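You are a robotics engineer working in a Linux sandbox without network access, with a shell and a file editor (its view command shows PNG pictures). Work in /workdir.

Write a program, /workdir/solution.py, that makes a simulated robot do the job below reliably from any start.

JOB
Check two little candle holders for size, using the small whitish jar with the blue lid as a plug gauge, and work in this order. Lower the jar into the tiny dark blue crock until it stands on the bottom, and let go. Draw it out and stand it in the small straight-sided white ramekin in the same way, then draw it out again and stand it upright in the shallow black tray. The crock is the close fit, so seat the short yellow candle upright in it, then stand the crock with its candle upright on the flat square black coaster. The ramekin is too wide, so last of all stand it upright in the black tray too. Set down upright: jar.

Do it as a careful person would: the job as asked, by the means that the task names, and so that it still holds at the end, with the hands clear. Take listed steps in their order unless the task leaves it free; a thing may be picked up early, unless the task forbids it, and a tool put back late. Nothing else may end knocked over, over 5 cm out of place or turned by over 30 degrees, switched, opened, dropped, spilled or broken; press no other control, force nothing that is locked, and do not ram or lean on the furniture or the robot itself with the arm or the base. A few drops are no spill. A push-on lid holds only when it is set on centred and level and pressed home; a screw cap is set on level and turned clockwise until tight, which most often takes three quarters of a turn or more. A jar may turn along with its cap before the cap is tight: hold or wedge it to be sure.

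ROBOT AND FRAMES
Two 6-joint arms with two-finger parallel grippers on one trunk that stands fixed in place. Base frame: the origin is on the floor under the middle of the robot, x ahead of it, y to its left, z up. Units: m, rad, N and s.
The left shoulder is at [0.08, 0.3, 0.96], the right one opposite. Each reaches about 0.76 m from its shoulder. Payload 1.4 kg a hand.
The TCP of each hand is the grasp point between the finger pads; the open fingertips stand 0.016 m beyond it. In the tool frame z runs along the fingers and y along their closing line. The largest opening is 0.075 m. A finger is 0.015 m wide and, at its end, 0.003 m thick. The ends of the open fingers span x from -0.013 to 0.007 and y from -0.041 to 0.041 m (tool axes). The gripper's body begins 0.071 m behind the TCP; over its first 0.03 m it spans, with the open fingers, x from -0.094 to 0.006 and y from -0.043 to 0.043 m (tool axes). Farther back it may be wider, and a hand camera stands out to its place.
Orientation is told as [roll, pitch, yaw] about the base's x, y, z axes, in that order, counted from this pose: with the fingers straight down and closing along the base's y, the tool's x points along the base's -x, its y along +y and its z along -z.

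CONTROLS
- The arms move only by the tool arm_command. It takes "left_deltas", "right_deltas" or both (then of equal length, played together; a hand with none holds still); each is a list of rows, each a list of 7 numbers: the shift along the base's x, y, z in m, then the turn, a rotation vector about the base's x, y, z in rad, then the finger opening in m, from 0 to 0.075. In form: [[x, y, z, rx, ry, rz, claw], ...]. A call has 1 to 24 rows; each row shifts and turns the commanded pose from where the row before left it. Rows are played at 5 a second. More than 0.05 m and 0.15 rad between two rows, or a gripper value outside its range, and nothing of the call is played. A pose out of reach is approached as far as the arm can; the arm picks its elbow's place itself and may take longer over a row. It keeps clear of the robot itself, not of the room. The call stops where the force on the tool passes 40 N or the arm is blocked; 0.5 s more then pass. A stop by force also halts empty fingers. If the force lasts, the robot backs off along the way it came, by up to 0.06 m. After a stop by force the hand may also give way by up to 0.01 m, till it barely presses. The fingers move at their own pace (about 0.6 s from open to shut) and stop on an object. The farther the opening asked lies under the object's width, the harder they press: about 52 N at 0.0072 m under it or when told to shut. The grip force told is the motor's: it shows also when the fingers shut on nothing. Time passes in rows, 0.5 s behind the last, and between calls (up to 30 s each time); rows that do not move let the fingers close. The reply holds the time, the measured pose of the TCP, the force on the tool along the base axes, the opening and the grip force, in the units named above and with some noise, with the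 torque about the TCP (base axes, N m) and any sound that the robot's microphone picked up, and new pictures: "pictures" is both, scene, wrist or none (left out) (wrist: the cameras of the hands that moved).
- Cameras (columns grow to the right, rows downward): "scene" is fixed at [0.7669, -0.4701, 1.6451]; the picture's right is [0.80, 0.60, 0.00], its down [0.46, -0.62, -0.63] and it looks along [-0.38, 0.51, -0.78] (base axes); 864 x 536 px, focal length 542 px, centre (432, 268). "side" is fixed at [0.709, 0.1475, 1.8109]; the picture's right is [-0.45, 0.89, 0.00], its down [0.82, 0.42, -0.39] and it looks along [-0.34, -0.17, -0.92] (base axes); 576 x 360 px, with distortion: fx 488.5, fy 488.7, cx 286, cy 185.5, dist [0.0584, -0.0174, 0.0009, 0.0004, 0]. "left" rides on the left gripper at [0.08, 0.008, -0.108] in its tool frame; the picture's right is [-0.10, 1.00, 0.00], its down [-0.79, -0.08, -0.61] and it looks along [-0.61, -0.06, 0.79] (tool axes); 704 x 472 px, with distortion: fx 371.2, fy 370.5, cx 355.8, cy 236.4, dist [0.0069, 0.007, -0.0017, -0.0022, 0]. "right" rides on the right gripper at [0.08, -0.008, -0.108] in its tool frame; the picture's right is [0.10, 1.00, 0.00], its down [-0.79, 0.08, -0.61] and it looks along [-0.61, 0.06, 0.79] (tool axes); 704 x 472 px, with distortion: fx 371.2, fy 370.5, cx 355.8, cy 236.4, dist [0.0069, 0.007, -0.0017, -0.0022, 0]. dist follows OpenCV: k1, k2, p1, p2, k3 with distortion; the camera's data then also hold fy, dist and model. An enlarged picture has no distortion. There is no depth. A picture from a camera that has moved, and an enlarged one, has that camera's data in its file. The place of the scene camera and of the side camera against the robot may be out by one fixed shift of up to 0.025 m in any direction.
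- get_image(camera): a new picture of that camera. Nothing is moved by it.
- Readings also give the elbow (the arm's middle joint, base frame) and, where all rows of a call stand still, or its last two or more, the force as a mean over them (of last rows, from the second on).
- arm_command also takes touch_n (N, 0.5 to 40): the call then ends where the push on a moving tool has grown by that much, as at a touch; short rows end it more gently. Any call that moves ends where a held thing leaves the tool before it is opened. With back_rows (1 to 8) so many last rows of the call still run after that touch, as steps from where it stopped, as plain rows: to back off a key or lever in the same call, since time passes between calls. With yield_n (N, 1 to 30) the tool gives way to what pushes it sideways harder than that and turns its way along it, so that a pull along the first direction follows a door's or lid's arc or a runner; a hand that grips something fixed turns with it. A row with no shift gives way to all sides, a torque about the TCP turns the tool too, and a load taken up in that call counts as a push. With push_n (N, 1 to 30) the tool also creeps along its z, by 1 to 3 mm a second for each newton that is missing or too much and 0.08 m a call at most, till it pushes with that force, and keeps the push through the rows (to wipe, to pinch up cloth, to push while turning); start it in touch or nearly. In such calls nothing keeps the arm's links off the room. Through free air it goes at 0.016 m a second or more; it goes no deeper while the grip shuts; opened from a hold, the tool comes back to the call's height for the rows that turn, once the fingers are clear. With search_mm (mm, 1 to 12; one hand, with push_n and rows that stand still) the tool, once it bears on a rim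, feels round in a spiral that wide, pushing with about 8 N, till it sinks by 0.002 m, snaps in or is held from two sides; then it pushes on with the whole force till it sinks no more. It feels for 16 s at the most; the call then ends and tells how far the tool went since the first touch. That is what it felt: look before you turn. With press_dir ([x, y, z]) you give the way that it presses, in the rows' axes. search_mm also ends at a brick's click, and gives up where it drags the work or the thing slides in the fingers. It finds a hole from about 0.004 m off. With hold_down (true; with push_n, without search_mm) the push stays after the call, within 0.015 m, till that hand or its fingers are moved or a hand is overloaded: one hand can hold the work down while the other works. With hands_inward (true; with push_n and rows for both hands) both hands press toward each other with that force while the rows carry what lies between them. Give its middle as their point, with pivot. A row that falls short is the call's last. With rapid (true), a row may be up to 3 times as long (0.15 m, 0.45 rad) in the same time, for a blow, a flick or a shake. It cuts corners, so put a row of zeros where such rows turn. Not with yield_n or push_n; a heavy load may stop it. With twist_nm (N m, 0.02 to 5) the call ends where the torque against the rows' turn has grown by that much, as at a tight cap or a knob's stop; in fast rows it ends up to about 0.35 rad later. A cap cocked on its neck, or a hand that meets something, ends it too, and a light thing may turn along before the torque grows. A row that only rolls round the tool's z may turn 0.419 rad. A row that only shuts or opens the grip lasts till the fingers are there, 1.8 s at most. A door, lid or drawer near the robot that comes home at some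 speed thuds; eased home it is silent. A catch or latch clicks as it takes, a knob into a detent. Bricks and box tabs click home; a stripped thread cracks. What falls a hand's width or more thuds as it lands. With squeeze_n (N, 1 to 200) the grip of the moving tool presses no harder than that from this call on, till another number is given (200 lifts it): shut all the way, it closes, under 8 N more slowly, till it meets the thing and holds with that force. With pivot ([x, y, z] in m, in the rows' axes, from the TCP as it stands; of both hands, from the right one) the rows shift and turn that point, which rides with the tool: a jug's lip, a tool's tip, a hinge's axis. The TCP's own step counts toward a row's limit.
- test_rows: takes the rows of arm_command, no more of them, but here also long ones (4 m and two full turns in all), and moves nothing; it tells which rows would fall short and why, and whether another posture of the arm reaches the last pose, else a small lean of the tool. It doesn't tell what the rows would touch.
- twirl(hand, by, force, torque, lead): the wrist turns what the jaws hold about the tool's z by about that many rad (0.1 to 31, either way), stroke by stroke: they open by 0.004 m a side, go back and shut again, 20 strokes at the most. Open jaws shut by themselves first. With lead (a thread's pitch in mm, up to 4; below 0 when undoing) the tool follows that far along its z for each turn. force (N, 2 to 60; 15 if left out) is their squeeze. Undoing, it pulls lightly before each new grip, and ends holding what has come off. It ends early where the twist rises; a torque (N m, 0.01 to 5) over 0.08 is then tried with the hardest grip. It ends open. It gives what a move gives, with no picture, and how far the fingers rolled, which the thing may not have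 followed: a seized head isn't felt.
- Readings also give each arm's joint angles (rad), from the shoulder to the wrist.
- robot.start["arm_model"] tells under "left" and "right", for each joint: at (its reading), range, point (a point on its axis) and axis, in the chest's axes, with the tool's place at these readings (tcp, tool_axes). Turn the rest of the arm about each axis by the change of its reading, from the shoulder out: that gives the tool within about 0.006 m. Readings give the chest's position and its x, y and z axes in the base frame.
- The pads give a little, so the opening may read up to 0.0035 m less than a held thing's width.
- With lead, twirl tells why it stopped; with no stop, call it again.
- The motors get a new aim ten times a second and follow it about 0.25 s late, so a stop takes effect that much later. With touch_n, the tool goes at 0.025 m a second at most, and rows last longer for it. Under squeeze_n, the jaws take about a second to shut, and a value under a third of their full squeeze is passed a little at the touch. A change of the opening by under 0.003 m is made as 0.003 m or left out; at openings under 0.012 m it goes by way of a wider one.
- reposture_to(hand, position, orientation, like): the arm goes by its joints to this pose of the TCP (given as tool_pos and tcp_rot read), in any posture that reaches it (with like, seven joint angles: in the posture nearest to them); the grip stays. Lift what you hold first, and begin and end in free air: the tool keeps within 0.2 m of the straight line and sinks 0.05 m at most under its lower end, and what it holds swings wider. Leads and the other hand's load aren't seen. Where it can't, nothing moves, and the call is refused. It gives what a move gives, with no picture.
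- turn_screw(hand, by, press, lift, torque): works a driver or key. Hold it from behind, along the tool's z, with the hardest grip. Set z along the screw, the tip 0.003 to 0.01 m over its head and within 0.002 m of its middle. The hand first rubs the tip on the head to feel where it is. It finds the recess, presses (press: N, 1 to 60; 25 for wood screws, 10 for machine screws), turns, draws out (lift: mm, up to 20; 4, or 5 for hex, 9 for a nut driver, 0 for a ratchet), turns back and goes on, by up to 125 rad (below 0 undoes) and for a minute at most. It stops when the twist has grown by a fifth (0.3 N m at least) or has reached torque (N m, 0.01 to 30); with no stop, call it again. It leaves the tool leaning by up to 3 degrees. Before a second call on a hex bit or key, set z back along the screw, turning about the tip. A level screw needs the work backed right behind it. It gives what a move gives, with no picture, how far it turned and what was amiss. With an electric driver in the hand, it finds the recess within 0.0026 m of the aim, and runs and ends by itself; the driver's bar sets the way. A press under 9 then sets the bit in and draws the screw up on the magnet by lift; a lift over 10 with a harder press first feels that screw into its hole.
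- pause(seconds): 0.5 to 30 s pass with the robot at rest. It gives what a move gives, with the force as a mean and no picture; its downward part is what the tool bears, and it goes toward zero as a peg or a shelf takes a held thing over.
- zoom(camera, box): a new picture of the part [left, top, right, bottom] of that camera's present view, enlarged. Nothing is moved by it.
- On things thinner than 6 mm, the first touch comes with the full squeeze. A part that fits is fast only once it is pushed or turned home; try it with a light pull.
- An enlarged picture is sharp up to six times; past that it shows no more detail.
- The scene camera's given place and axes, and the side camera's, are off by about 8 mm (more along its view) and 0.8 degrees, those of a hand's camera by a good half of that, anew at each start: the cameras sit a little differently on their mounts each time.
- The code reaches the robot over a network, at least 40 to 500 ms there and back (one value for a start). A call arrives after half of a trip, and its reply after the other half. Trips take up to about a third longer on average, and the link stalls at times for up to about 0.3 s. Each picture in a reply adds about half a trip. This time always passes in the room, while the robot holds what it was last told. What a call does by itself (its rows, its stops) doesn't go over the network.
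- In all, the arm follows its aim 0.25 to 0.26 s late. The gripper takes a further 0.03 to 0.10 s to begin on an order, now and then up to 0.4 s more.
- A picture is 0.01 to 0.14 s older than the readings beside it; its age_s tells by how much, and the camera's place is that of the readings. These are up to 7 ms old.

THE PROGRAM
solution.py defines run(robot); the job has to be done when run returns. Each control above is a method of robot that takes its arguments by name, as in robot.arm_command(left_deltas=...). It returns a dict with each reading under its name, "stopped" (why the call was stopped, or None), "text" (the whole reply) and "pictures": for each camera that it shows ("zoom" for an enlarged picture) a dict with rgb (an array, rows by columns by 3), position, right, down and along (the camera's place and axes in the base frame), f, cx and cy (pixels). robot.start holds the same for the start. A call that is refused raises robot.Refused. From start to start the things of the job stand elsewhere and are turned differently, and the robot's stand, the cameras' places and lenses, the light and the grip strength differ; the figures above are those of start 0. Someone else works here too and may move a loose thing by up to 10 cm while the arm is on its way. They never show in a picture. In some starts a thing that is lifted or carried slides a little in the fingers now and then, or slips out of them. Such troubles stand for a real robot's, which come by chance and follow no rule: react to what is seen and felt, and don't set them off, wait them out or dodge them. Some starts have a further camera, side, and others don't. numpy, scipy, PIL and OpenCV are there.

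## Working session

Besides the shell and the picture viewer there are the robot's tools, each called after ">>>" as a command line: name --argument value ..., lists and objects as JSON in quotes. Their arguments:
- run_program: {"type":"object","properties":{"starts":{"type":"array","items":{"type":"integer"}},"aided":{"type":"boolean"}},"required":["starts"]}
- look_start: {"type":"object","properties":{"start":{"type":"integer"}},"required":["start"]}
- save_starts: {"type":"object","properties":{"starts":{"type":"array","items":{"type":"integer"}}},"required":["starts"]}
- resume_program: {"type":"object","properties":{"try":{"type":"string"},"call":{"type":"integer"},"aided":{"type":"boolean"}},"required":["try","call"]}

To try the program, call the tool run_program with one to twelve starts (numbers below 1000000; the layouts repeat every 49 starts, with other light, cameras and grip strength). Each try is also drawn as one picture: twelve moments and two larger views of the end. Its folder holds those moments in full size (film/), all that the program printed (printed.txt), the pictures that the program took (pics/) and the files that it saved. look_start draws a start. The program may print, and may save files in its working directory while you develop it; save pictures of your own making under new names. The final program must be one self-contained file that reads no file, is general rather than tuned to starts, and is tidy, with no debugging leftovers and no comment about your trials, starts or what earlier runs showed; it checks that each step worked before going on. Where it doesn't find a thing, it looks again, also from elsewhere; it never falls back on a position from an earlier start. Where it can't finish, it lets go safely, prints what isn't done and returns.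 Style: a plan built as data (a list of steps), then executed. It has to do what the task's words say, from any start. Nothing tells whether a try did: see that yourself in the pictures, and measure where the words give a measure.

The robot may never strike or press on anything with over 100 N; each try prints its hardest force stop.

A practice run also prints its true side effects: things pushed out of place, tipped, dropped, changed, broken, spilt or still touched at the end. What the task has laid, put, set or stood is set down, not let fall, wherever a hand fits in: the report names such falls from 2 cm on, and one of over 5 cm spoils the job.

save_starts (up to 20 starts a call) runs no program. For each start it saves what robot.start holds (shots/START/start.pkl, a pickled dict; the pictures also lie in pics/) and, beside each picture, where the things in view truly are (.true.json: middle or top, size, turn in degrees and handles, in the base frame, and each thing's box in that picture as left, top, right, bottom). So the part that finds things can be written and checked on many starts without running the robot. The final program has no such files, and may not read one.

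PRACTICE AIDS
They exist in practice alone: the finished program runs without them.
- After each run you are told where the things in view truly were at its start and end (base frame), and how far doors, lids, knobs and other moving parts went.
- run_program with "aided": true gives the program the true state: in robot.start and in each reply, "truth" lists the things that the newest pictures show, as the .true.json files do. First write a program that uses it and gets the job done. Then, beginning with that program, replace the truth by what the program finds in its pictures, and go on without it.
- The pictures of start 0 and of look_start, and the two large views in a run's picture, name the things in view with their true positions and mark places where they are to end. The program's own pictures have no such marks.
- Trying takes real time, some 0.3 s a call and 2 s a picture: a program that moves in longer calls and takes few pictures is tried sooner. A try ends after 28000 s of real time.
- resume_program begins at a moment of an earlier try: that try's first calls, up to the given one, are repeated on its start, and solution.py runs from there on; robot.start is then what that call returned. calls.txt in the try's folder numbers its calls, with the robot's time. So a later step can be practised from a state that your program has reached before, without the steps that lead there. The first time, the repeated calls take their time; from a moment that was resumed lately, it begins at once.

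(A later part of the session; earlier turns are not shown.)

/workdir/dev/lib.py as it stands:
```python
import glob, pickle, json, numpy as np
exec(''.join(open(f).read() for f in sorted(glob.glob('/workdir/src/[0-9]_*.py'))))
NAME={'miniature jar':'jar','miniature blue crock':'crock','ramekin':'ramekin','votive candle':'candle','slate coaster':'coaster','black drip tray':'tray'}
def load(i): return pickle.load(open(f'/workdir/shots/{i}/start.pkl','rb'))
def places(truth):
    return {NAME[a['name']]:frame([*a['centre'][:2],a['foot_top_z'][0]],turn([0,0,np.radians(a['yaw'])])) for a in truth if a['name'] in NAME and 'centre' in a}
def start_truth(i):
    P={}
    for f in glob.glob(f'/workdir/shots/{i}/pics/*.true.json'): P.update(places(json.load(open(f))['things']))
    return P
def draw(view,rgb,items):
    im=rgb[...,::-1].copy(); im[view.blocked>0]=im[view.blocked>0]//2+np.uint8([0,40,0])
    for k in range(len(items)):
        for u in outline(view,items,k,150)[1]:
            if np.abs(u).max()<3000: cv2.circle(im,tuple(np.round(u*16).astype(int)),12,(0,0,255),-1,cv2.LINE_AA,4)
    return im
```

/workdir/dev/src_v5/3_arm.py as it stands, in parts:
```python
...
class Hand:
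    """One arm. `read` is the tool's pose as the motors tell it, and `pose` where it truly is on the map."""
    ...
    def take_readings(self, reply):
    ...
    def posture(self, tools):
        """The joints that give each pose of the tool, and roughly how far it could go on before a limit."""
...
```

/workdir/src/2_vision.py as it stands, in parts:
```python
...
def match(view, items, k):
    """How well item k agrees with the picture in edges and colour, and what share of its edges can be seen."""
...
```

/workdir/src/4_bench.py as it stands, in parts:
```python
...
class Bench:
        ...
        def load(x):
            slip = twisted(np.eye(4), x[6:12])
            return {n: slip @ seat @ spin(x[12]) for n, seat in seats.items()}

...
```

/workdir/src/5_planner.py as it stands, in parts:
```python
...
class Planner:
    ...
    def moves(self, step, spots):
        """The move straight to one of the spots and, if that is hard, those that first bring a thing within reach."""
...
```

View /workdir/runs/027_start31/film.png

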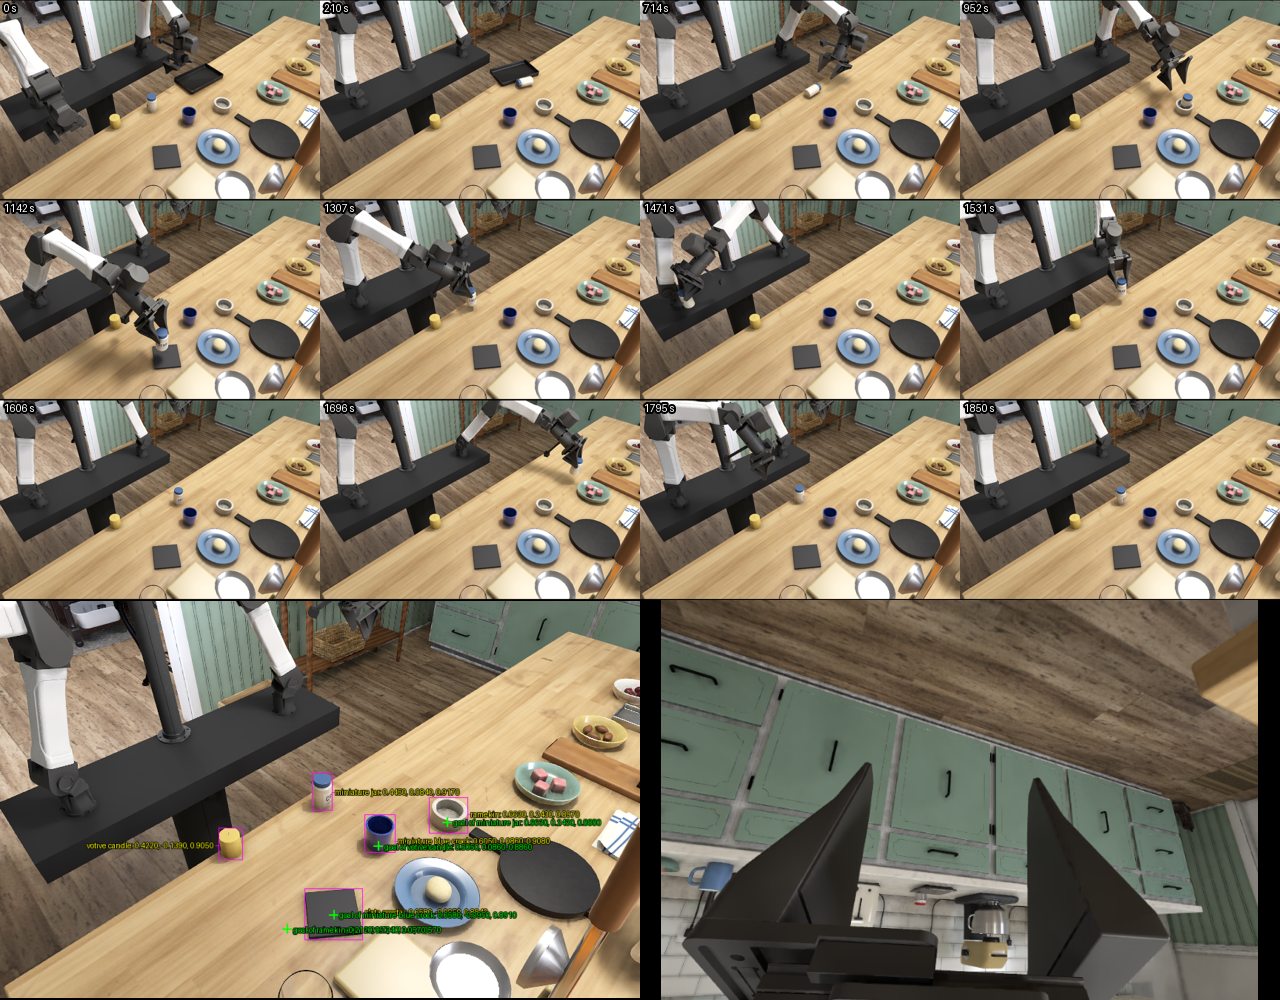

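```bash
cd /workdir/runs/027_start31 && awk '/^L12 /,/^L19 /' dbg.txt | cut -c1-330 | grep -v '^W' | head -90
```

```text
L12 c62 l jar: cro 0.90/0.7 coa 0.97/1.0 jar 0.84/0.6 | jump[-0.1 -0.0 0.1][0.0 -0.1 -0.0] 0.3s 
  c63 t101 l n6 d[0.0 0.0 0.0] got[1.6 0.1 0.9] F[-7 1 -1] o40.2 g31 
  c64 t102 l n2 d[0.1 -0.0 15.0] got[-4.1 0.7 4.1] F[-11 4 -4] o40.2 g31 
  c65 t104 l n2 d[4.2 -0.8 14.8] got[3.2 -0.3 12.0] F[-7 2 -3] o40.2 g31 
  c66 t105 l n2 d[1.1 -0.5 14.9] got[1.6 0.0 10.3] F[-5 1 -4] o40.2 g31 
  c67 t106 l n2 d[-0.4 -0.5 14.9] got[0.5 -1.1 15.4] F[6 -2 -0] o40.2 g30 
  c68 t107 l n2 d[-0.8 0.6 15.0] got[0.5 0.6 15.1] F[-3 2 -3] o40.2 g31 
  c69 t108 l n2 d[-1.2 -0.1 13.4] got[-0.8 1.0 15.6] F[-5 1 -5] o40.2 g31 
  c70 t111 l n20 d[-26.5 107.2 -15.3] got[-25.2 30.6 16.5] F[7 -3 3] o0.0 g21 stopped in row 7 (left hand): the held thing left the tool; the commanded pose is now the measured one
  TEXT time_s: 110.8 | left_tool_pos: [0.5838, 0.1217, 1.0372] | left_tcp_rot: [-0.014, -0.866, -0.311] | left_ft_force: [6.9, -2.7, 3.1] | left_moment: [0.06, 0.04, 0.08] | left_opening: 0.0 | left_grip_force: 21.2 | left_joint angles: [0.326, 0.511, 0.0, 1.155, 0.609, 1.571, 0.01] | left_elbow: [0.201, 0.252, 1.19] | righ
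SETBACK c70 the jar has slipped out of the fingers
  c71 t113 l n4 d[0.0 0.0 0.0] got[-0.3 -0.4 -0.3] F[1 0 0] o75.0 g0 
  c72 t115 l n7 d[-51.6 17.9 45.4] got[-48.2 16.5 44.1] F[6 -2 4] o75.0 g0 
  c73 t121 l n24 d[-252.4 270.0 -11.9] got[-252.4 272.3 -9.9] F[0 1 0] o75.0 g0 
  c74 t124 l n12 d[-138.3 105.0 -15.3] got[-141.7 102.6 -17.3] F[-1 -2 -4] o75.0 g0 
  c76 t130 l n20 d[117.3 -86.9 -0.2] got[116.0 -85.3 4.0] F[-0 1 2] o75.0 g0 
  c77 t135 r n20 d[119.7 87.6 3.2] got[123.0 82.7 6.2] F[2 -2 1] o75.0 g0 
  c79 t142 l n20 d[44.4 -138.8 -4.4] got[45.7 -137.3 -9.3] F[-0 1 0] o75.0 g0 
  c80 t147 r n20 d[41.3 146.4 -3.0] got[41.0 149.9 -3.0] F[3 0 2] o75.0 g0 
  c82 t153 l n20 d[-158.4 223.8 5.3] got[-158.4 220.2 5.3] F[-2 -2 -4] o75.0 g0 
  c83 t159 r n24 d[-104.6 -234.0 2.7] got[-106.5 -233.9 0.8] F[2 -1 2] o75.0 g0 
  c84 t161 r n8 d[-57.4 -1.3 -2.7] got[-57.0 -3.1 -2.9] F[1 0 0] o75.0 g0 
  c85 t166 l n20 d[172.2 -128.7 -17.7] got[170.1 -127.0 -16.7] F[-4 0 -4] o75.0 g0 
MOVE left jar > None [475 125 880] tilt -80 effort 22.5 LYING
  c87 t190 l n20 d[238.9 -147.8 -85.9] got[239.7 -146.1 -81.4] F[-13 2 -4] o75.0 g0 
ZOOM c89 jar [-0.08 -1.00 -0.01] > [-0.08 -1.00 0.00]
L13 c90 l jar: ram 0.88/1.0 tra 0.62/0.6 jar 0.84/1.0 | jump[3.6 0.4 2.0][-0.6 -0.6 0.3] z21.1 lean90.0 0.3s 
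  c91 t194 l n4 d[26.5 16.9 -31.0] got[23.0 14.6 -32.7] F[-5 -1 -0] o75.0 g0 
  c92 t195 l n1 d[8.4 5.5 -3.7] got[12.5 6.4 -7.8] F[2 0 5] o74.9 g0 
  c93 t196 l n1 d[-4.1 -0.9 4.1] got[-1.6 -0.5 7.5] F[-1 0 -0] o75.0 g0 
  c94 t197 l n1 d[-2.4 -0.4 -3.4] got[-2.7 -0.2 -4.2] F[3 -1 -0] o75.0 g0 
L14 c95 l jar: ram 0.84/0.8 tra 0.26/0.2 jar 0.75/1.0 | jump[-2.3 0.4 -1.3][0.1 0.1 -0.2] z21.5 lean89.4 0.3s 
  c96 t198 l n2 d[11.0 7.1 -7.8] got[-0.6 0.5 1.0] F[-5 0 -0] o75.0 g0 
  TEXT time_s: 198.2 | left_tool_pos: [0.5849, 0.258, 0.9195] | left_tcp_rot: [-0.134, -0.18, 1.517] | left_ft_force: [-4.8, 0.1, -0.5] | left_moment: [-0.02, -0.08, 0.03] | left_opening: 0.075 | left_grip_force: 0.0 | left_joint angles: [0.054, 1.115, 0.0, 0.346, 1.545, 1.749, 1.546] | left_elbow: [0.3171, 0.286, 1.076] | 
  c97 t199 l n3 d[16.9 11.4 -12.9] got[2.8 3.0 -4.5] F[-7 -1 0] o75.0 g0 
  TEXT time_s: 199.2 | left_tool_pos: [0.5877, 0.261, 0.915] | left_tcp_rot: [-0.136, -0.176, 1.518] | left_ft_force: [-6.7, -1.0, 0.3] | left_moment: [0.01, -0.07, 0.01] | left_opening: 0.075 | left_grip_force: 0.0 | left_joint angles: [0.047, 1.134, 0.0, 0.326, 1.541, 1.745, 1.541] | left_elbow: [0.319, 0.2881, 1.0719] | 
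SETBACK c97 the left hand was held up
  c98 t201 l n4 d[0.0 0.0 0.0] got[0.9 0.0 2.3] F[-5 0 -0] o74.9 g0 
  c99 t202 l n6 d[-30.7 -24.9 42.6] got[-5.8 -1.7 -4.9] F[7 -0 -1] o75.0 g1 
  TEXT time_s: 201.7 | left_tool_pos: [0.5828, 0.2593, 0.9124] | left_tcp_rot: [-0.113, -0.176, 1.512] | left_ft_force: [7.3, -0.5, -1.4] | left_moment: [0.04, 0.04, -0.04] | left_opening: 0.075 | left_grip_force: 0.6 | left_joint angles: [0.051, 1.133, 0.0, 0.337, 1.555, 1.745, 1.541] | left_elbow: [0.3189, 0.2869, 1.072
  c100 t207 l n24 d[-330.5 180.0 120.7] got[-326.8 179.7 129.3] F[3 1 3] o75.0 g0 
  c101 t210 l n10 d[-109.1 73.6 19.9] got[-112.1 74.3 19.6] F[1 -1 -1] o75.0 g0 
ZOOM c103 jar [-0.39 -0.92 -0.00] > [-0.38 -0.92 0.00]
MOVE left jar > None [525 300 880] tilt 50 effort 11.2 
  c104 t229 l n24 d[122.0 -144.9 -103.2] got[118.3 -143.9 -106.2] F[1 0 1] o75.0 g0 
  c105 t233 l n18 d[227.7 -123.8 -1.6] got[230.9 -122.6 1.9] F[-5 3 -1] o75.0 g0 
L15 c107 l jar: ram 0.18/0.3 tra 0.03/0.6 jar 0.94/1.0 | jump[2.8 -0.7 2.7][0.0 -0.3 -0.3] z23.2 lean90.1 0.3s 
  c108 t236 l n4 d[1.6 28.0 -29.8] got[1.6 23.8 -36.8] F[5 -4 0] o75.0 g0 
  c109 t237 l n1 d[-0.7 9.8 0.6] got[-0.5 9.4 0.9] F[5 -3 0] o75.0 g0 
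L16 c110 l jar: tra 0.04/0.5 jar 0.85/1.0 | jump[-1.7 -0.4 -0.2][0.0 0.2 -0.1] z22.9 lean89.6 0.2s 
  c111 t238 l n2 d[4.9 19.1 -11.4] got[5.5 20.0 -10.7] F[9 -5 -1] o75.0 g0 
  c112 t239 l n1 d[-0.2 6.0 -4.8] got[0.3 2.6 0.0] F[8 -6 1] o75.0 g0 
  c113 t240 l n1 d[-0.5 3.4 -4.8] got[0.0 3.2 -0.1] F[0 -2 2] o75.0 g0 
  c114 t241 l n1 d[-0.5 0.2 -4.7] got[0.2 0.2 -0.1] F[4 -4 4] o75.0 g0 
  c115 t242 l n1 d[-0.7 0.0 -4.6] got[-0.2 0.0 -0.4] F[-5 0 4] o74.9 g0 
L17 c116 l jar: tra 0.08/0.5 jar 0.81/1.0 | jump[-1.6 0.0 0.3][-0.1 0.1 -0.0] z21.9 lean89.8 0.2s 
  c117 t243 l n1 d[0.7 0.1 -2.8] got[0.4 0.0 0.0] F[1 -3 7] o75.0 g0 
  c118 t244 l n1 d[-0.7 0.4 -5.7] got[-0.2 0.0 -0.5] F[-3 -1 7] o75.0 g0 
  c119 t245 l n1 d[-0.5 0.4 -5.2] got[0.0 0.0 0.1] F[1 -3 11] o75.0 g0 
  c120 t246 l n1 d[-0.5 0.4 -5.3] got[0.1 0.4 0.1] F[-0 -3 13] o75.0 g0 
  c121 t246 l n1 d[-0.6 -0.0 -5.4] got[0.3 -0.3 0.4] F[3 -5 15] o75.0 g0 
  c122 t247 l n1 d[-0.8 0.3 -5.8] got[-0.1 0.0 -0.3] F[-2 -3 16] o75.0 g0 
  c123 t248 l n1 d[-0.7 0.3 -5.5] got[0.0 0.0 -0.2] F[2 -6 19] o75.0 g0 
  c124 t249 l n1 d[-0.7 0.3 -5.3] got[-0.2 0.1 -0.8] F[-3 -4 17] o75.0 g0 
  c125 t256 l n6 d[0.0 0.0 0.0] got[-4.3 4.8 2.4] F[-3 -4 18] o46.8 g29 
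  c126 t258 l n4 d[0.0 0.0 0.0] got[7.3 -0.9 -0.9] F[-0 -4 18] o74.8 g0 
L18 c127 l jar: tra 0.17/0.5 jar 0.91/1.0 | jump[0.9 -1.6 0.2][-0.1 0.1 -0.1] z20.0 lean88.9 0.2s 
  c128 t259 l n1 d[-3.9 0.4 -2.6] got[-0.4 0.4 -0.5] F[4 -6 19] o74.8 g1 
  c129 t260 l n1 d[-8.7 0.3 -5.2] got[-1.2 1.1 -0.7] F[3 -4 20] o74.6 g0 
  c130 t260 l n1 d[-7.5 -0.8 -4.4] got[-1.3 0.5 -0.3] F[3 -1 20] o74.5 g0 
  c131 t261 l n1 d[-6.2 -1.3 -4.1] got[-0.5 0.1 -0.3] F[3 -1 21] o74.3 g0 
  c132 t262 l n1 d[-5.6 -1.4 -3.8] got[-1.8 0.5 -1.2] F[6 -1 23] o74.3 g0 
  c133 t263 l n1 d[-3.8 -2.0 -2.6] got[-0.4 -0.5 -0.4] F[5 -0 23] o74.3 g0 
  c134 t264 l n1 d[-3.4 -1.5 -2.2] got[-0.5 -1.3 -0.1] F[7 -0 24] o74.3 g0 
  c135 t265 l n1 d[-2.9 -0.2 -2.1] got[-6.4 1.5 -1.8] F[11 -2 26] o74.3 g0 
  c136 t271 l n6 d[0.0 0.0 0.0] got[-11.6 4.1 0.5] F[2 1 24] o47.0 g32 
  c137 t273 l n4 d[0.0 0.0 0.0] got[-17.7 2.7 0.5] F[-7 3 28] o73.6 g0 
L19 c138 l jar: tra 0.05/0.3 jar 0.88/0.9 | jump[6.8 -1.7 0.6][-0.0 -0.2 -0.3] z18.4 lean89.1 0.2s 
```

```bash
cd /workdir/runs/027_start30 && awk '/^L12 /,0' dbg.txt | cut -c1-230 | head -90
```

```text
L12 c60 r jar: cro 0.93/0.7 jar 0.92/0.6 | jump[0.1 -0.6 0.4][-0.1 0.1 -0.1] 0.3s 
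  c61 t120 r n1 d[-1.0 0.4 -1.5] got[0.0 0.2 0.0] F[-5 -2 -0] o75.0 g0 
  c62 t121 r n1 d[-1.1 0.1 -1.3] got[-0.4 1.3 -0.6] F[-0 -1 1] o75.0 g0 
  c63 t122 r n1 d[-0.7 -1.2 -0.7] got[0.3 -1.0 -0.2] F[-1 -0 0] o75.0 g0 
  c64 t124 r n1 d[-1.0 -0.2 -0.5] got[-1.4 0.6 -2.0] F[4 0 3] o75.0 g0 
  c65 t125 r n1 d[0.4 -0.8 1.5] got[0.6 -1.3 -0.2] F[-3 -1 -1] o75.0 g0 
  c66 t126 r n1 d[-0.1 0.5 1.7] got[-0.2 0.2 0.1] F[-2 -1 -1] o75.0 g0 
  c67 t127 r n1 d[0.1 0.3 1.6] got[0.1 0.8 0.1] F[7 3 0] o75.0 g0 
  c68 t130 r n6 d[0.0 0.0 0.0] got[-0.8 -1.1 -1.3] F[-2 -1 0] o41.0 g32 
  c69 t132 r n2 d[-0.3 -0.1 15.0] got[-3.6 -1.8 4.5] F[-4 -1 -3] o41.0 g32 
  c70 t133 r n2 d[3.2 1.7 15.4] got[1.3 1.3 7.3] F[-1 -1 -3] o41.0 g33 
  c71 t134 r n2 d[1.8 0.3 15.3] got[2.9 -0.2 12.0] F[1 0 -2] o41.0 g32 
  c72 t136 r n2 d[-1.4 0.4 15.1] got[0.4 0.3 15.1] F[0 -0 -5] o41.0 g32 
  c73 t137 r n2 d[-2.1 -0.0 14.9] got[-1.0 0.4 19.3] F[-2 -0 -4] o41.0 g32 
  c74 t138 r n1 d[-1.4 -0.6 11.9] got[-1.4 -1.0 13.2] F[2 0 -5] o41.0 g32 
  c75 t143 r n20 d[-59.8 110.5 -14.6] got[-46.1 85.3 -1.3] F[4 2 2] o0.0 g24 stopped in row 13 (right hand): the held thing left the tool; the commanded pose is now the measured one
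  TEXT time_s: 143.2 | left_tool_pos: [0.143, 0.5296, 1.0557] | left_tcp_rot: [0.005, -0.498, 1.22] | left_ft_force: [-0.1, -0.5, -0.1] | left_moment: [0.0, -0.03, 0.0] | left_opening: 0.075 | left_grip_force: 0.0 | left_joint ang
SETBACK c75 the jar has slipped out of the fingers
  c76 t145 r n4 d[0.0 0.0 0.0] got[0.0 -0.1 -0.3] F[-1 -0 0] o74.5 g0 
  c77 t148 r n7 d[-46.7 -30.2 44.8] got[-44.4 -26.8 43.3] F[5 4 2] o74.5 g0 
  c78 t154 r n24 d[-284.4 -450.2 -16.3] got[-287.3 -453.9 -16.2] F[1 -2 -0] o74.5 g0 
  c79 t156 r n6 d[-81.1 -42.3 0.3] got[-78.8 -41.0 -0.8] F[-1 2 -4] o74.5 g0 
ZOOM c81 jar [0.00 0.00 1.00] > [0.00 0.00 1.00]
W7 c81 unseen [] moved ['ramekin[-4 11]', 'jar[-29 83]'] maperr ram[-8 -13] cro[-7 -15] can[-9 -14] tra[-4 -10] coa[-8 -15] jar[-17 37] jar axis[0.00 0.00 1.00] truetilt 59
MOVE left jar > ramekin [0 0 0] tilt 35 effort 0.1 
  c82 t166 l n24 d[190.8 -192.1 -21.2] got[191.5 -188.0 -20.2] F[2 0 3] o75.0 g0 
  c83 t170 l n16 d[54.7 -206.1 -6.6] got[52.0 -205.8 -6.8] F[-2 1 -2] o75.0 g0 
W8 c84 unseen ['jar'] moved [] maperr ram[-8 -13] cro[-7 -15] can[-9 -14] tra[-4 -10] coa[-8 -15] jar[-17 37] jar axis[0.00 0.00 1.00] truetilt 59
L13 c85 l None: ram 0.93/0.8 cro 0.75/0.7 can 0.90/1.0 tra 0.81/0.3 coa 0.95/0.4 jar 0.05/0.8 | jump[-8.9 -13.6 7.9][-0.9 -2.8 2.0] 1.8s 
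MOVE left jar > ramekin [0 0 0] tilt 35 effort 0.1 
  c86 t180 l n20 d[85.8 -39.8 -48.0] got[85.6 -38.6 -46.6] F[0 -1 1] o75.0 g0 
W9 c87 unseen ['candle', 'jar'] moved [] maperr ram[-7 -12] cro[-8 -15] can[-9 -14] tra[-4 -10] coa[-8 -16] jar[-17 37] jar axis[0.00 0.00 1.00] truetilt 59
SETBACK c88 the jar is not where it should be
L14 c88 l jar: ram 0.92/0.8 cro 0.76/0.3 coa 1.00/1.0 jar 0.17/0.8 | jump[0.6 -1.5 0.3][-0.1 -0.0 -0.2] z8.0 lean0.0 0.4s FAIL the jar is not where it should be
  c89 t189 l n24 d[-163.1 283.6 45.0] got[-156.7 280.8 45.4] F[1 1 -0] o75.0 g0 
  c90 t193 l n16 d[-147.6 161.1 24.9] got[-150.3 159.9 22.4] F[0 -3 -2] o75.0 g0 
ZOOM c92 jar [0.00 0.00 1.00] > [0.00 0.00 1.00]
W10 c92 unseen [] moved ['jar[-0 0]'] maperr ram[-7 -12] cro[-8 -15] can[-9 -14] tra[-4 -10] coa[-8 -16] jar[-17 38] jar axis[0.00 0.00 1.00] truetilt 59
MOVE left jar > ramekin [0 0 0] tilt 35 effort 0.7 
  c93 t202 l n24 d[222.4 -270.5 -44.0] got[220.4 -267.9 -43.8] F[-6 1 -4] o75.0 g0 
  c94 t206 l n12 d[88.7 -163.0 -24.5] got[87.9 -160.2 -23.3] F[-7 4 -3] o75.0 g0 
W11 c95 unseen ['candle', 'jar'] moved [] maperr ram[-7 -12] cro[-8 -15] can[-9 -14] tra[-4 -10] coa[-8 -16] jar[-17 38] jar axis[0.00 0.00 1.00] truetilt 59
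SETBACK c96 the jar is not where it should be
L15 c96 l jar: ram 0.94/0.8 cro 0.72/0.5 can 0.82/0.5 coa 1.00/0.5 jar 0.08/0.8 | jump[0.5 -0.4 0.2][0.0 0.0 -0.1] z8.0 lean0.0 0.5s FAIL the jar is not where it should be
  c97 t215 l n24 d[-184.1 328.0 70.8] got[-177.7 324.0 71.0] F[3 1 3] o75.0 g0 
  c98 t219 l n16 d[-145.5 96.5 4.0] got[-146.9 95.0 3.2] F[0 2 2] o75.0 g0 
ZOOM c100 jar [-0.41 -0.91 -0.05] > [-0.41 -0.91 -0.05]
W12 c100 unseen [] moved ['jar[251 -12]'] maperr ram[-7 -12] cro[-8 -15] can[-9 -14] tra[-4 -10] coa[-8 -16] jar[218 -9] jar axis[-0.41 -0.91 -0.05] truetilt 59
SETBACK c100 no hand can move the jar
ZOOM c102 jar [0.00 0.00 1.00] > [0.00 0.00 1.00]
W13 c102 unseen [] moved ['jar[-180 -137]'] maperr ram[-7 -12] cro[-8 -15] can[-9 -14] tra[-4 -10] coa[-8 -16] jar[53 -111] jar axis[0.00 0.00 1.00] truetilt 59
MOVE right jar > ramekin [0 0 0] tilt 55 effort 1.7 
  c103 t246 r n24 d[247.3 260.2 -27.0] got[245.1 259.4 -24.2] F[-2 -2 -2] o74.5 g0 
  c104 t249 r n12 d[58.6 121.7 -10.7] got[57.6 117.7 -9.8] F[-4 -2 -3] o74.5 g0 
W14 c105 unseen ['jar'] moved [] maperr ram[-7 -12] cro[-8 -15] can[-9 -14] tra[-4 -10] coa[-8 -16] jar[53 -111] jar axis[0.00 0.00 1.00] truetilt 59
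L16 c106 r None: ram 0.70/1.0 cro 0.95/0.7 tra 0.88/0.4 coa 0.97/1.0 jar 0.31/0.8 | jump[-11.3 -20.0 -7.1][-0.0 4.4 -2.4] 1.7s 
MOVE right jar > ramekin [0 0 0] tilt 55 effort 2.4 
  c107 t259 r n20 d[95.7 60.6 -17.0] got[96.5 61.0 -11.6] F[-4 -3 0] o74.5 g0 
W15 c108 unseen ['jar'] moved [] maperr ram[-8 -12] cro[-7 -13] can[-9 -14] tra[-3 -12] coa[-8 -14] jar[53 -111] jar axis[0.00 0.00 1.00] truetilt 59
SETBACK c109 the jar is not where it should be
L17 c109 r jar: ram 0.26/0.4 cro 0.93/0.5 jar 0.18/0.8 | jump[-0.1 0.2 0.2][-0.1 0.0 -0.0] z6.1 lean0.0 0.3s FAIL the jar is not where it should be
  c110 t268 r n24 d[-201.5 -275.4 23.8] got[-198.6 -273.5 17.4] F[2 1 -1] o74.5 g0 
  c111 t273 r n16 d[-190.4 -163.4 21.4] got[-192.4 -161.9 20.5] F[2 -0 1] o74.5 g0 
ZOOM c113 jar [-0.41 -0.91 -0.05] > [-0.41 -0.91 -0.05]
W16 c113 unseen [] moved ['jar[181 137]'] maperr ram[-8 -12] cro[-7 -13] can[-9 -14] tra[-3 -12] coa[-8 -14] jar[218 -9] jar axis[-0.41 -0.91 -0.05] truetilt 59
SETBACK c113 no hand can move the jar
ZOOM c115 jar [-0.40 -0.91 -0.05] > [-0.40 -0.91 -0.05]
W17 c115 unseen [] moved ['jar[-0 0]'] maperr ram[-8 -12] cro[-7 -13] can[-9 -14] tra[-3 -12] coa[-8 -14] jar[218 -9] jar axis[-0.40 -0.91 -0.05] truetilt 59
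SETBACK c115 no hand can move the jar
ZOOM c117 jar [-0.40 -0.91 -0.06] > [-0.40 -0.91 -0.06]
W18 c117 unseen [] moved ['jar[-0 0]'] maperr ram[-8 -12] cro[-7 -13] can[-9 -14] tra[-3 -12] coa[-8 -14] jar[218 -9] jar axis[-0.40 -0.91 -0.06] truetilt 59
SETBACK c117 no hand can move the jar
ZOOM c119 jar [-0.05 -1.00 -0.06] > [-0.05 -1.00 -0.06]
W19 c119 unseen [] moved ['jar[-18 5]'] maperr ram[-8 -12] cro[-7 -13] can[-9 -14] tra[-3 -12] coa[-8 -14] jar[213 -7] jar axis[-0.05 -1.00 -0.06] truetilt 59
SETBACK c119 no hand can move the jar
```

```bash
cd /workdir/runs/027_start30 && cat ../../dev/mo.py; python ../../dev/mo.py /tmp/m.png 2 0.9 looks/z081.jpg looks/013.jpg looks/014.jpg looks/z100.jpg; cd ../027_start31; python ../../dev/mo.py /tmp/m2.png 2 0.9 looks/z089.jpg looks/013.jpg looks/014.jpg looks/z103.jpg looks/015.jpg looks/017.jpg; python - <<'E'
import pickle
f=open('moves.pkl','rb'); pickle.load(f)
while True:
    c,h,rows,kw,a=pickle.load(f)
    if c in (96,97,99): print(c,a['text'][-420:],'\n')
    if c>100: break
E
```

```text
import sys, cv2, numpy as np
# mo.py out cols scale files...
out,cols,sc=sys.argv[1],int(sys.argv[2]),float(sys.argv[3])
ims=[cv2.imread(f) for f in sys.argv[4:]]
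ims=[cv2.resize(i,None,fx=sc,fy=sc,interpolation=cv2.INTER_AREA if sc<1 else cv2.INTER_CUBIC) for i in ims]
H=max(i.shape[0] for i in ims);W=max(i.shape[1] for i in ims)
rows=(len(ims)+cols-1)//cols
m=np.zeros((rows*H,cols*W,3),np.uint8)
for k,(i,f) in enumerate(zip(ims,sys.argv[4:])):
    cv2.putText(i,f.split('/')[-1][:-4],(4,14),0,0.5,(0,0,255),1)
    m[k//cols*H:k//cols*H+i.shape[0],k%cols*W:k%cols*W+i.shape[1]]=i
cv2.imwrite(out,m)
96 ht_tcp_rot: [-0.002, -0.494, -1.218]
right_ft_force: [0.6, -1.1, 0.8]
right_moment: [-0.02, -0.01, -0.04]
right_opening: 0.075
right_grip_force: 0.0
right_joint angles: [-1.23, -0.34, 0.0, 1.841, 1.148, 1.567, -0.01]
right_elbow: [0.0369, -0.2361, 1.2091]
left joints allow a turn about the tool's z of: [0.0, -0.349]
chest position: [-0.0001, 0.0, 0.9598]
chest axes: [[1.0, 0.0, 0.0], [0.0, 1.0, 0.0], [0.0, 0.0, 1.0]] 

97 ht_tcp_rot: [-0.002, -0.494, -1.218]
right_ft_force: [0.0, -1.0, 0.7]
right_moment: [-0.04, -0.02, -0.02]
right_opening: 0.075
right_grip_force: 0.0
right_joint angles: [-1.23, -0.34, 0.0, 1.841, 1.148, 1.567, -0.01]
right_elbow: [0.0369, -0.2361, 1.2091]
left joints allow a turn about the tool's z of: [0.0, -0.524]
chest position: [-0.0001, 0.0, 0.9598]
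chest axes: [[1.0, 0.0, 0.0], [0.0, 1.0, 0.0], [0.0, 0.0, 1.0]] 

99 right_tcp_rot: [-0.002, -0.494, -1.218]
right_ft_force: [1.2, -1.4, 0.5]
right_moment: [0.0, 0.01, -0.04]
right_opening: 0.075
right_grip_force: 0.0
right_joint angles: [-1.23, -0.34, 0.0, 1.841, 1.148, 1.567, -0.01]
right_elbow: [0.0369, -0.2361, 1.2091]
left joints allow a turn about the tool's z of: [0.0, -0.349]
chest position: [-0.0001, 0.0, 0.9598]
chest axes: [[1.0, 0.0, 0.0], [0.0, 1.0, 0.0], [0.0, 0.0, 1.0]] 
```

View /tmp/m.png

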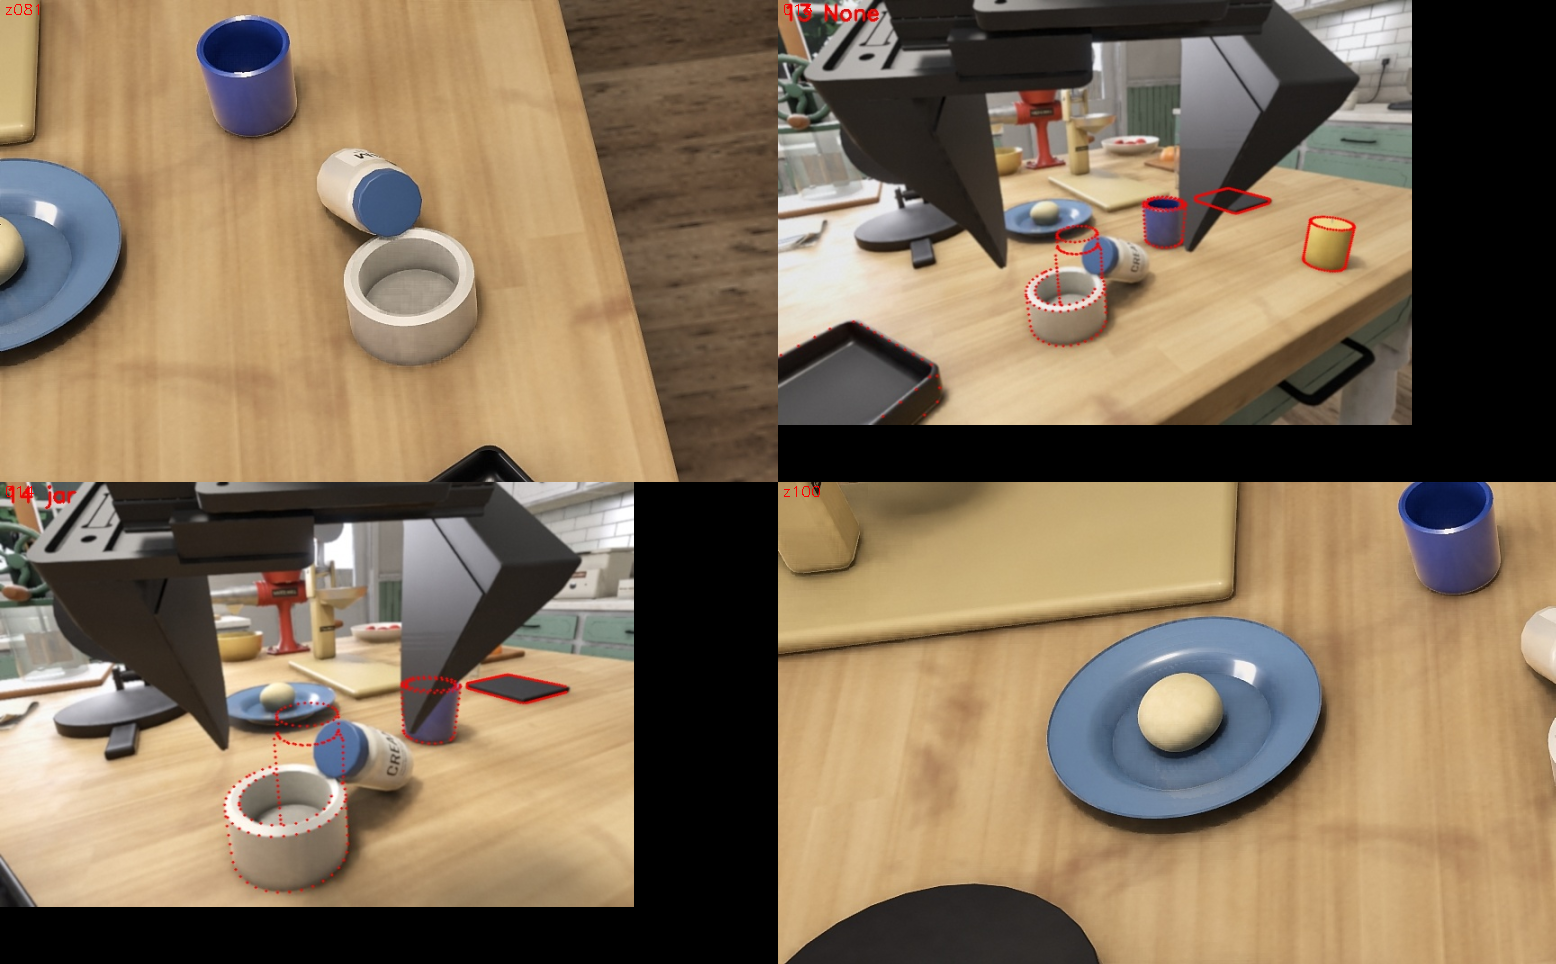

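View /tmp/m2.png

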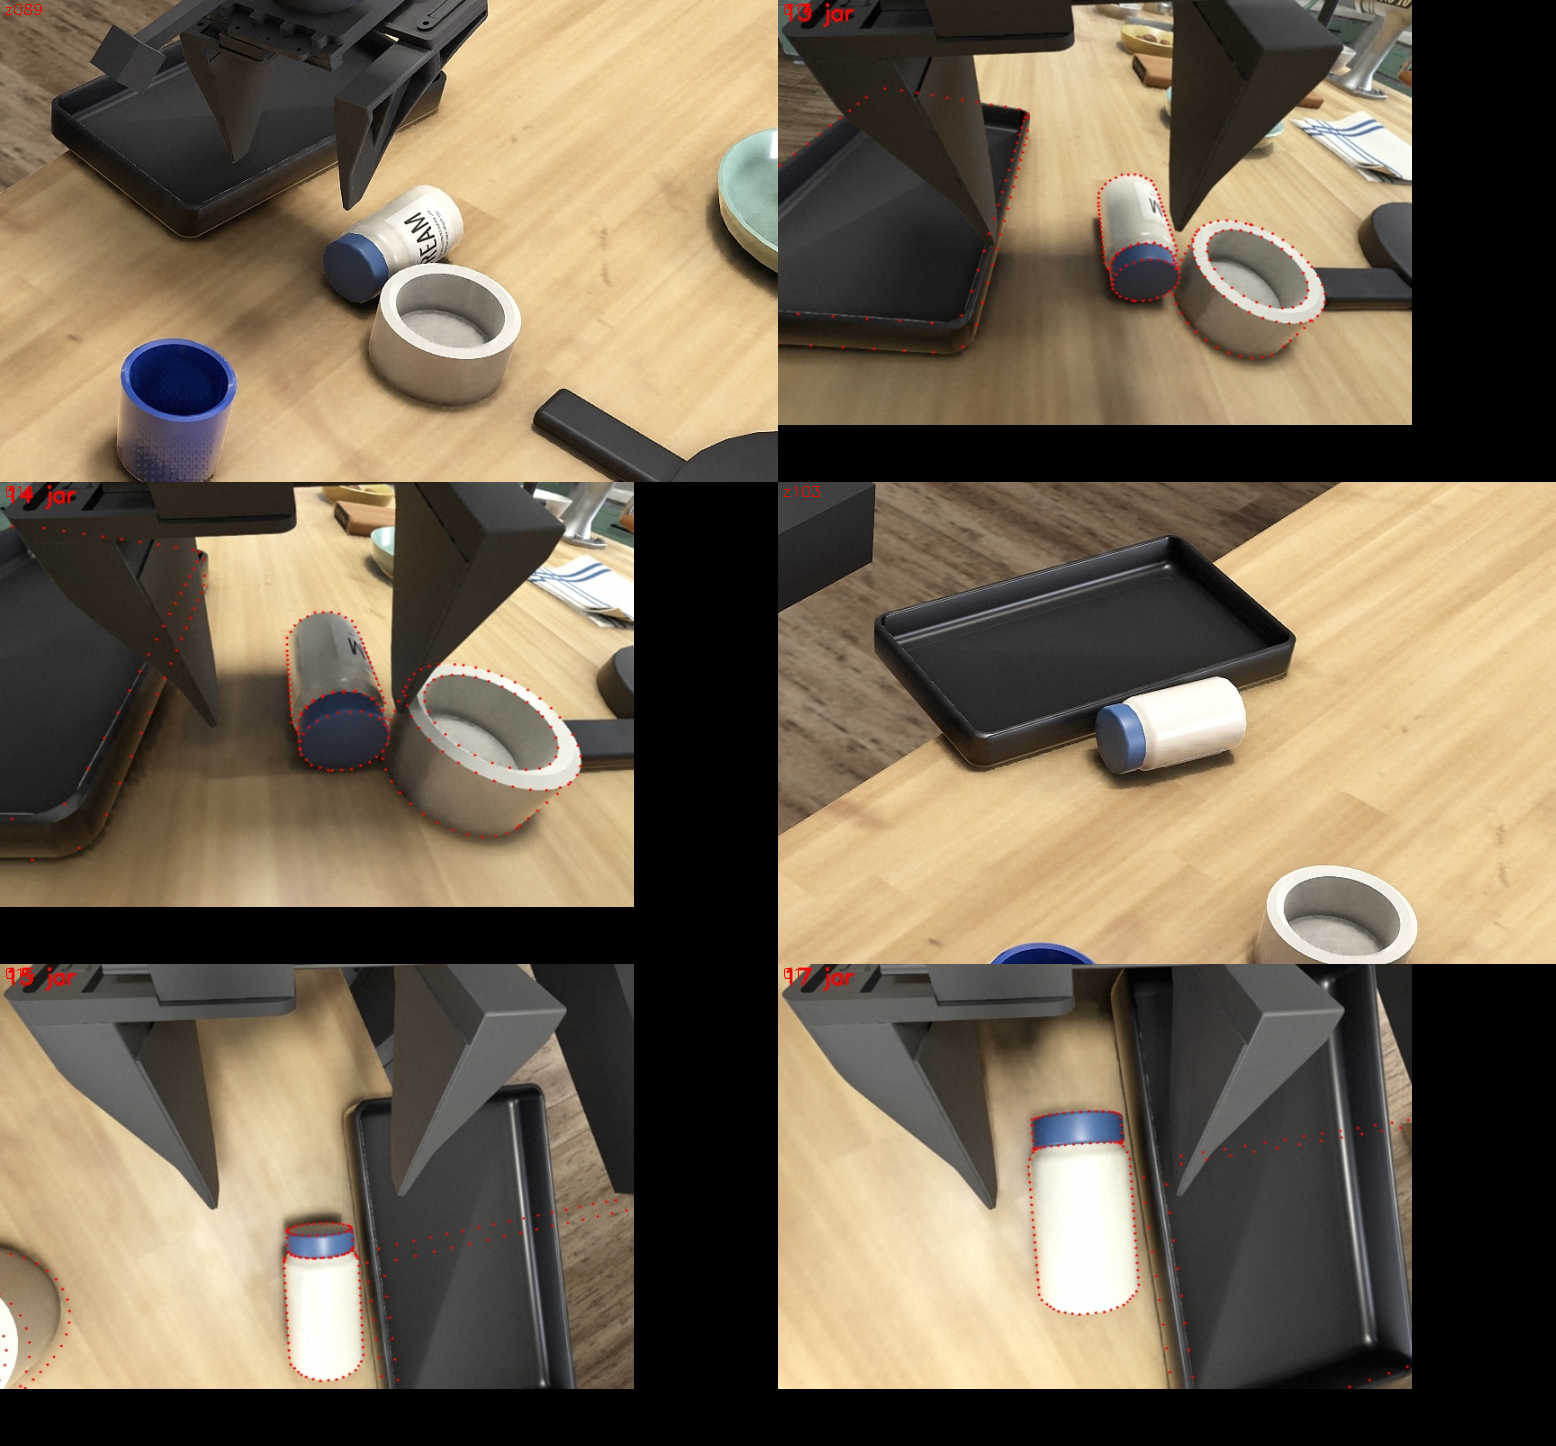

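```bash
cd /workdir && cat dev/holds.py; ls runs | wc -l; cat > /tmp/sl.py <<'E'
import glob,re,collections
tot=collections.Counter(); out=collections.Counter()
for d in sorted(glob.glob('/workdir/runs/0*')):
    try: L=open(d+'/dbg.txt').read().split('\n')
    except: continue
    if any(l.startswith('KNOCK') for l in L): continue
    mv=None; held=False; prev={}; n=0; nh=0
    for i,l in enumerate(L):
        if l.startswith('MOVE'): mv=l.split(); 
        m=re.match(r'  c(\d+) t(\d+) (\w) n(\d+) d\[(.*?)\] got\[(.*?)\] F\[.*?\] o([\d.]+) g(\d+)(.*)',l)
        if m and mv:
            o,g,t=float(m[7]),int(m[8]),int(m[2])
            if not held and g>15 and o>25: held=True; t0=t; o0=o; z=0; key=(mv[2],prev.get(mv[2],'table'),mv[4]); c0=int(m[1])
            elif held:
                z+=float(m[6].split()[2])
                if o<20:
                    held=False; tot[key]+=1; out[key]+=1; nh+=1
                    tilt=[x for x in L[i:] if 'truetilt' in x][:1]
                    print(d[-11:],key,'hold#',nh,'o',o0,'dt',t-t0,'calls',int(m[1])-c0,'rise %.0f'%z,'n',m[4],m[9][:20],tilt[0].split('truetilt')[1][:4] if tilt else '')
                    prev[mv[2]]='table'
                elif g<5:
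                    held=False
                    if int(m[1])-c0>3: tot[key]+=1; prev[mv[2]]=mv[4]; nh+=1
for k in tot: print(k,out[k],tot[k])
E
python /tmp/sl.py
```

```text
import re,glob,sys
for f in sorted(glob.glob('/workdir/runs/'+sys.argv[1]+'/dbg.txt')):
    out=[];cur=None;name=''
    for l in open(f):
        if l.startswith('MOVE'): name=l.split()[2][:3]
        m=re.match(r'  c(\d+) t(\d+) (\w) .* o(\S+) g(\d+)',l)
        if not m: continue
        o=float(m[4])
        if o<73.5:
            if cur is None: cur=[name+':',o]; 
            elif abs(o-cur[-1])>0.35: cur+=['c'+m[1],o]
        elif cur and m[3]==side: out.append(' '.join(map(str,cur))); cur=None
        if o<73.5: side=m[3]
    print(f.split('/')[-2],' | '.join(out))
58
/009_start7 ('jar', 'crock', 'ramekin') hold# 2 o 38.9 dt 11 calls 7 rise 63 n 20  stopped in row 20 ( 
016_start12 ('candle', 'table', 'crock') hold# 4 o 38.4 dt 4 calls 3 rise 80 n 24  stopped in row 5 (r 
025_start19 ('jar', 'table', 'crock') hold# 2 o 41.0 dt 6 calls 3 rise 80 n 24  stopped in row 6 (l  0
025_start19 ('crock', 'None', 'coaster') hold# 7 o 54.0 dt 5 calls 3 rise 24 n 1  stopped in row 1 (r  0 c
025_start19 ('crock', 'table', 'coaster') hold# 8 o 54.3 dt 7 calls 4 rise 114 n 24  stopped in row 10 (  0 c
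025_start23 ('jar', 'table', 'crock') hold# 1 o 41.1 dt 4 calls 3 rise 110 n 20  stopped in row 4 (l  90
025_start26 ('candle', 'table', 'crock') hold# 5 o 38.6 dt 16 calls 11 rise 66 n 1  stopped in row 1 (r  0
027_start30 ('jar', 'crock', 'ramekin') hold# 2 o 41.0 dt 13 calls 7 rise 70 n 20  stopped in row 13 (  59
027_start31 ('jar', 'crock', 'ramekin') hold# 2 o 40.2 dt 10 calls 7 rise 89 n 20  stopped in row 7 (l  90
027_start31 ('jar', 'table', 'None') hold# 3 o 40.9 dt 11 calls 9 rise 46 n 24  stopped in row 4 (l  90
027_start31 ('jar', 'None', 'ramekin') hold# 7 o 41.3 dt 6 calls 4 rise 47 n 20  stopped in row 6 (l  0 t
('jar', 'table', 'crock') 2 40
('jar', 'crock', 'ramekin') 3 37
('jar', 'ramekin', 'tray') 0 34
('candle', 'table', 'crock') 2 33
('crock', 'table', 'coaster') 1 30
('ramekin', 'table', 'tray') 0 31
('ramekin', 'tray', 'tray') 0 1
('crock', 'table', 'None') 0 4
('crock', 'None', 'coaster') 1 4
('ramekin', 'table', 'None') 0 1
('ramekin', 'None', 'tray') 0 1
('crock', 'coaster', 'coaster') 0 1
('jar', 'table', 'None') 1 2
('jar', 'None', 'None') 0 2
('jar', 'None', 'ramekin') 1 1
('jar', 'table', 'ramekin') 0 1
('jar', 'tray', 'None') 0 3
('jar', 'None', 'tray') 0 3
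('jar', 'tray', 'tray') 0 4
```

```bash
cd /workdir/dev && cat calib.py | head -20; python - <<'E'
from lib import *
import types
f=open('/workdir/runs/027_start31/moves.pkl','rb'); st=pickle.load(f)
print(np.round(st['arm_model']['left']['range'],3).tolist())
H=Hand(types.SimpleNamespace(start=st),'left')
while True:
    c,h,rows,kw,a=pickle.load(f)
    if 87<=c<=100:
        H.take_readings(a); p=H.posture(H.read); print(c,a['left_joint angles'],np.round(p.angles,3),'%.4f'%p.spare,[l for l in a['text'].split('\n') if 'reach' in l],a['stopped'])
    if c>100: break
E
grep -h 'TEXT' ../runs/02[5-7]*/dbg.txt | wc -l; grep -c 'TEXT' ../runs/02[5-7]*/dbg.txt | grep -v ':0'
```

```text
from lib import *
import types,sys
def restore(f):
    b,h,pic,name,k,truth=pickle.load(open(f,'rb'))
    H=Hand.__new__(Hand); H.__dict__.update(pickle.loads(h)); B=Bench.__new__(Bench); B.__dict__.update(pickle.loads(b)); B.hands=[H]; B.__dict__.setdefault('refuted',{}); B.__dict__.setdefault('leniency',0)
    H.robot=types.SimpleNamespace(get_image=lambda camera:{'pictures':{camera:pic}})
    return B,H,pic,name,k,truth
def true_places(truth): return {n:frame([*t['centre'][:2],t['foot_top_z'][0]],turn([0,0,np.radians(t['yaw'])])) for n,t in truth.items()}
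if __name__=='__main__':
    out=[]
    for f in sorted(glob.glob('/workdir/runs/00[79]_start[1-68]/looks/[0-9]*.pkl'))[int(sys.argv[1])::2]:
        B,H,pic,name,k,truth=restore(f)
        try: B.look(H,name)
        except Setback: continue
        last=max(t['call'] for t in truth.values()); T=true_places({n:t for n,t in truth.items() if t['call']==last})
        view=H.view(); cam=H.pose@H.mount
        est={**B.places,**{n:H.pose@s for n,s in H.load.items()}}
        if name not in T: continue
        # relative poses as fitted, with the true heights and offsets for reference
        out.append((f,cam,est,T,list(H.load),name))
[[-2.583, 3.019], [-1.536, 2.059], [0.0, 0.0], [0.035, 3.054], [-1.536, 1.536], [0.035, 3.107], [-2.059, 2.059]]
87 [0.11, 0.85, 0.0, 0.702, 1.456, 1.78, 1.642] [-0.109  0.849  0.703  1.455  1.364 -1.642] 0.0081 [] None
91 [0.072, 1.056, 0.0, 0.443, 1.522, 1.765, 1.574] [-0.072  1.057  0.442  1.524  1.377 -1.575] 0.0012 [] None
92 [0.052, 1.133, 0.0, 0.33, 1.532, 1.749, 1.546] [-0.053  1.144  0.306  1.544  1.393 -1.545] -0.0008 [] None
93 [0.054, 1.117, 0.0, 0.33, 1.539, 1.749, 1.546] [-0.054  1.121  0.321  1.545  1.393 -1.546] -0.0010 [] None
94 [0.054, 1.101, 0.0, 0.379, 1.522, 1.749, 1.546] [-0.054  1.099  0.381  1.522  1.393 -1.546] 0.0013 [] None
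96 [0.054, 1.115, 0.0, 0.346, 1.545, 1.749, 1.546] [-0.054  1.122  0.331  1.553  1.392 -1.546] -0.0017 ['left hand out of reach, approached as far as the arm can: row 1 (row 1: joint 4 at its end (1 is at the shoulder); short by 0.007 m and 0.0 rad)'] None
97 [0.047, 1.134, 0.0, 0.326, 1.541, 1.745, 1.541] [-0.046  1.137  0.32   1.545  1.397 -1.54 ] -0.0009 ['left hand out of reach, approached as far as the arm can: row 2 (row 2: joint 4 at its end (1 is at the shoulder); short by 0.008 m and 0.0 rad)'] None
98 [0.045, 1.134, 0.0, 0.316, 1.545, 1.745, 1.541] [-0.046  1.137  0.311  1.547  1.396 -1.541] -0.0012 [] None
99 [0.051, 1.133, 0.0, 0.337, 1.555, 1.745, 1.541] [-0.05   1.139  0.324  1.562  1.397 -1.542] -0.0027 ['left hand out of reach, approached as far as the arm can: row 2 (row 2: joint 4 at its end (1 is at the shoulder); short by 0.009 m and 0.0 rad)'] None
100 [-0.581, -0.246, 0.0, 1.787, 1.306, 1.81, 0.801] [ 0.581 -0.247  1.787  1.306  1.333 -0.802] 0.0230 [] None
13
../runs/025_start19/dbg.txt:4
../runs/025_start23/dbg.txt:1
../runs/025_start26/dbg.txt:1
../runs/027_start30/dbg.txt:1
../runs/027_start31/dbg.txt:6
```

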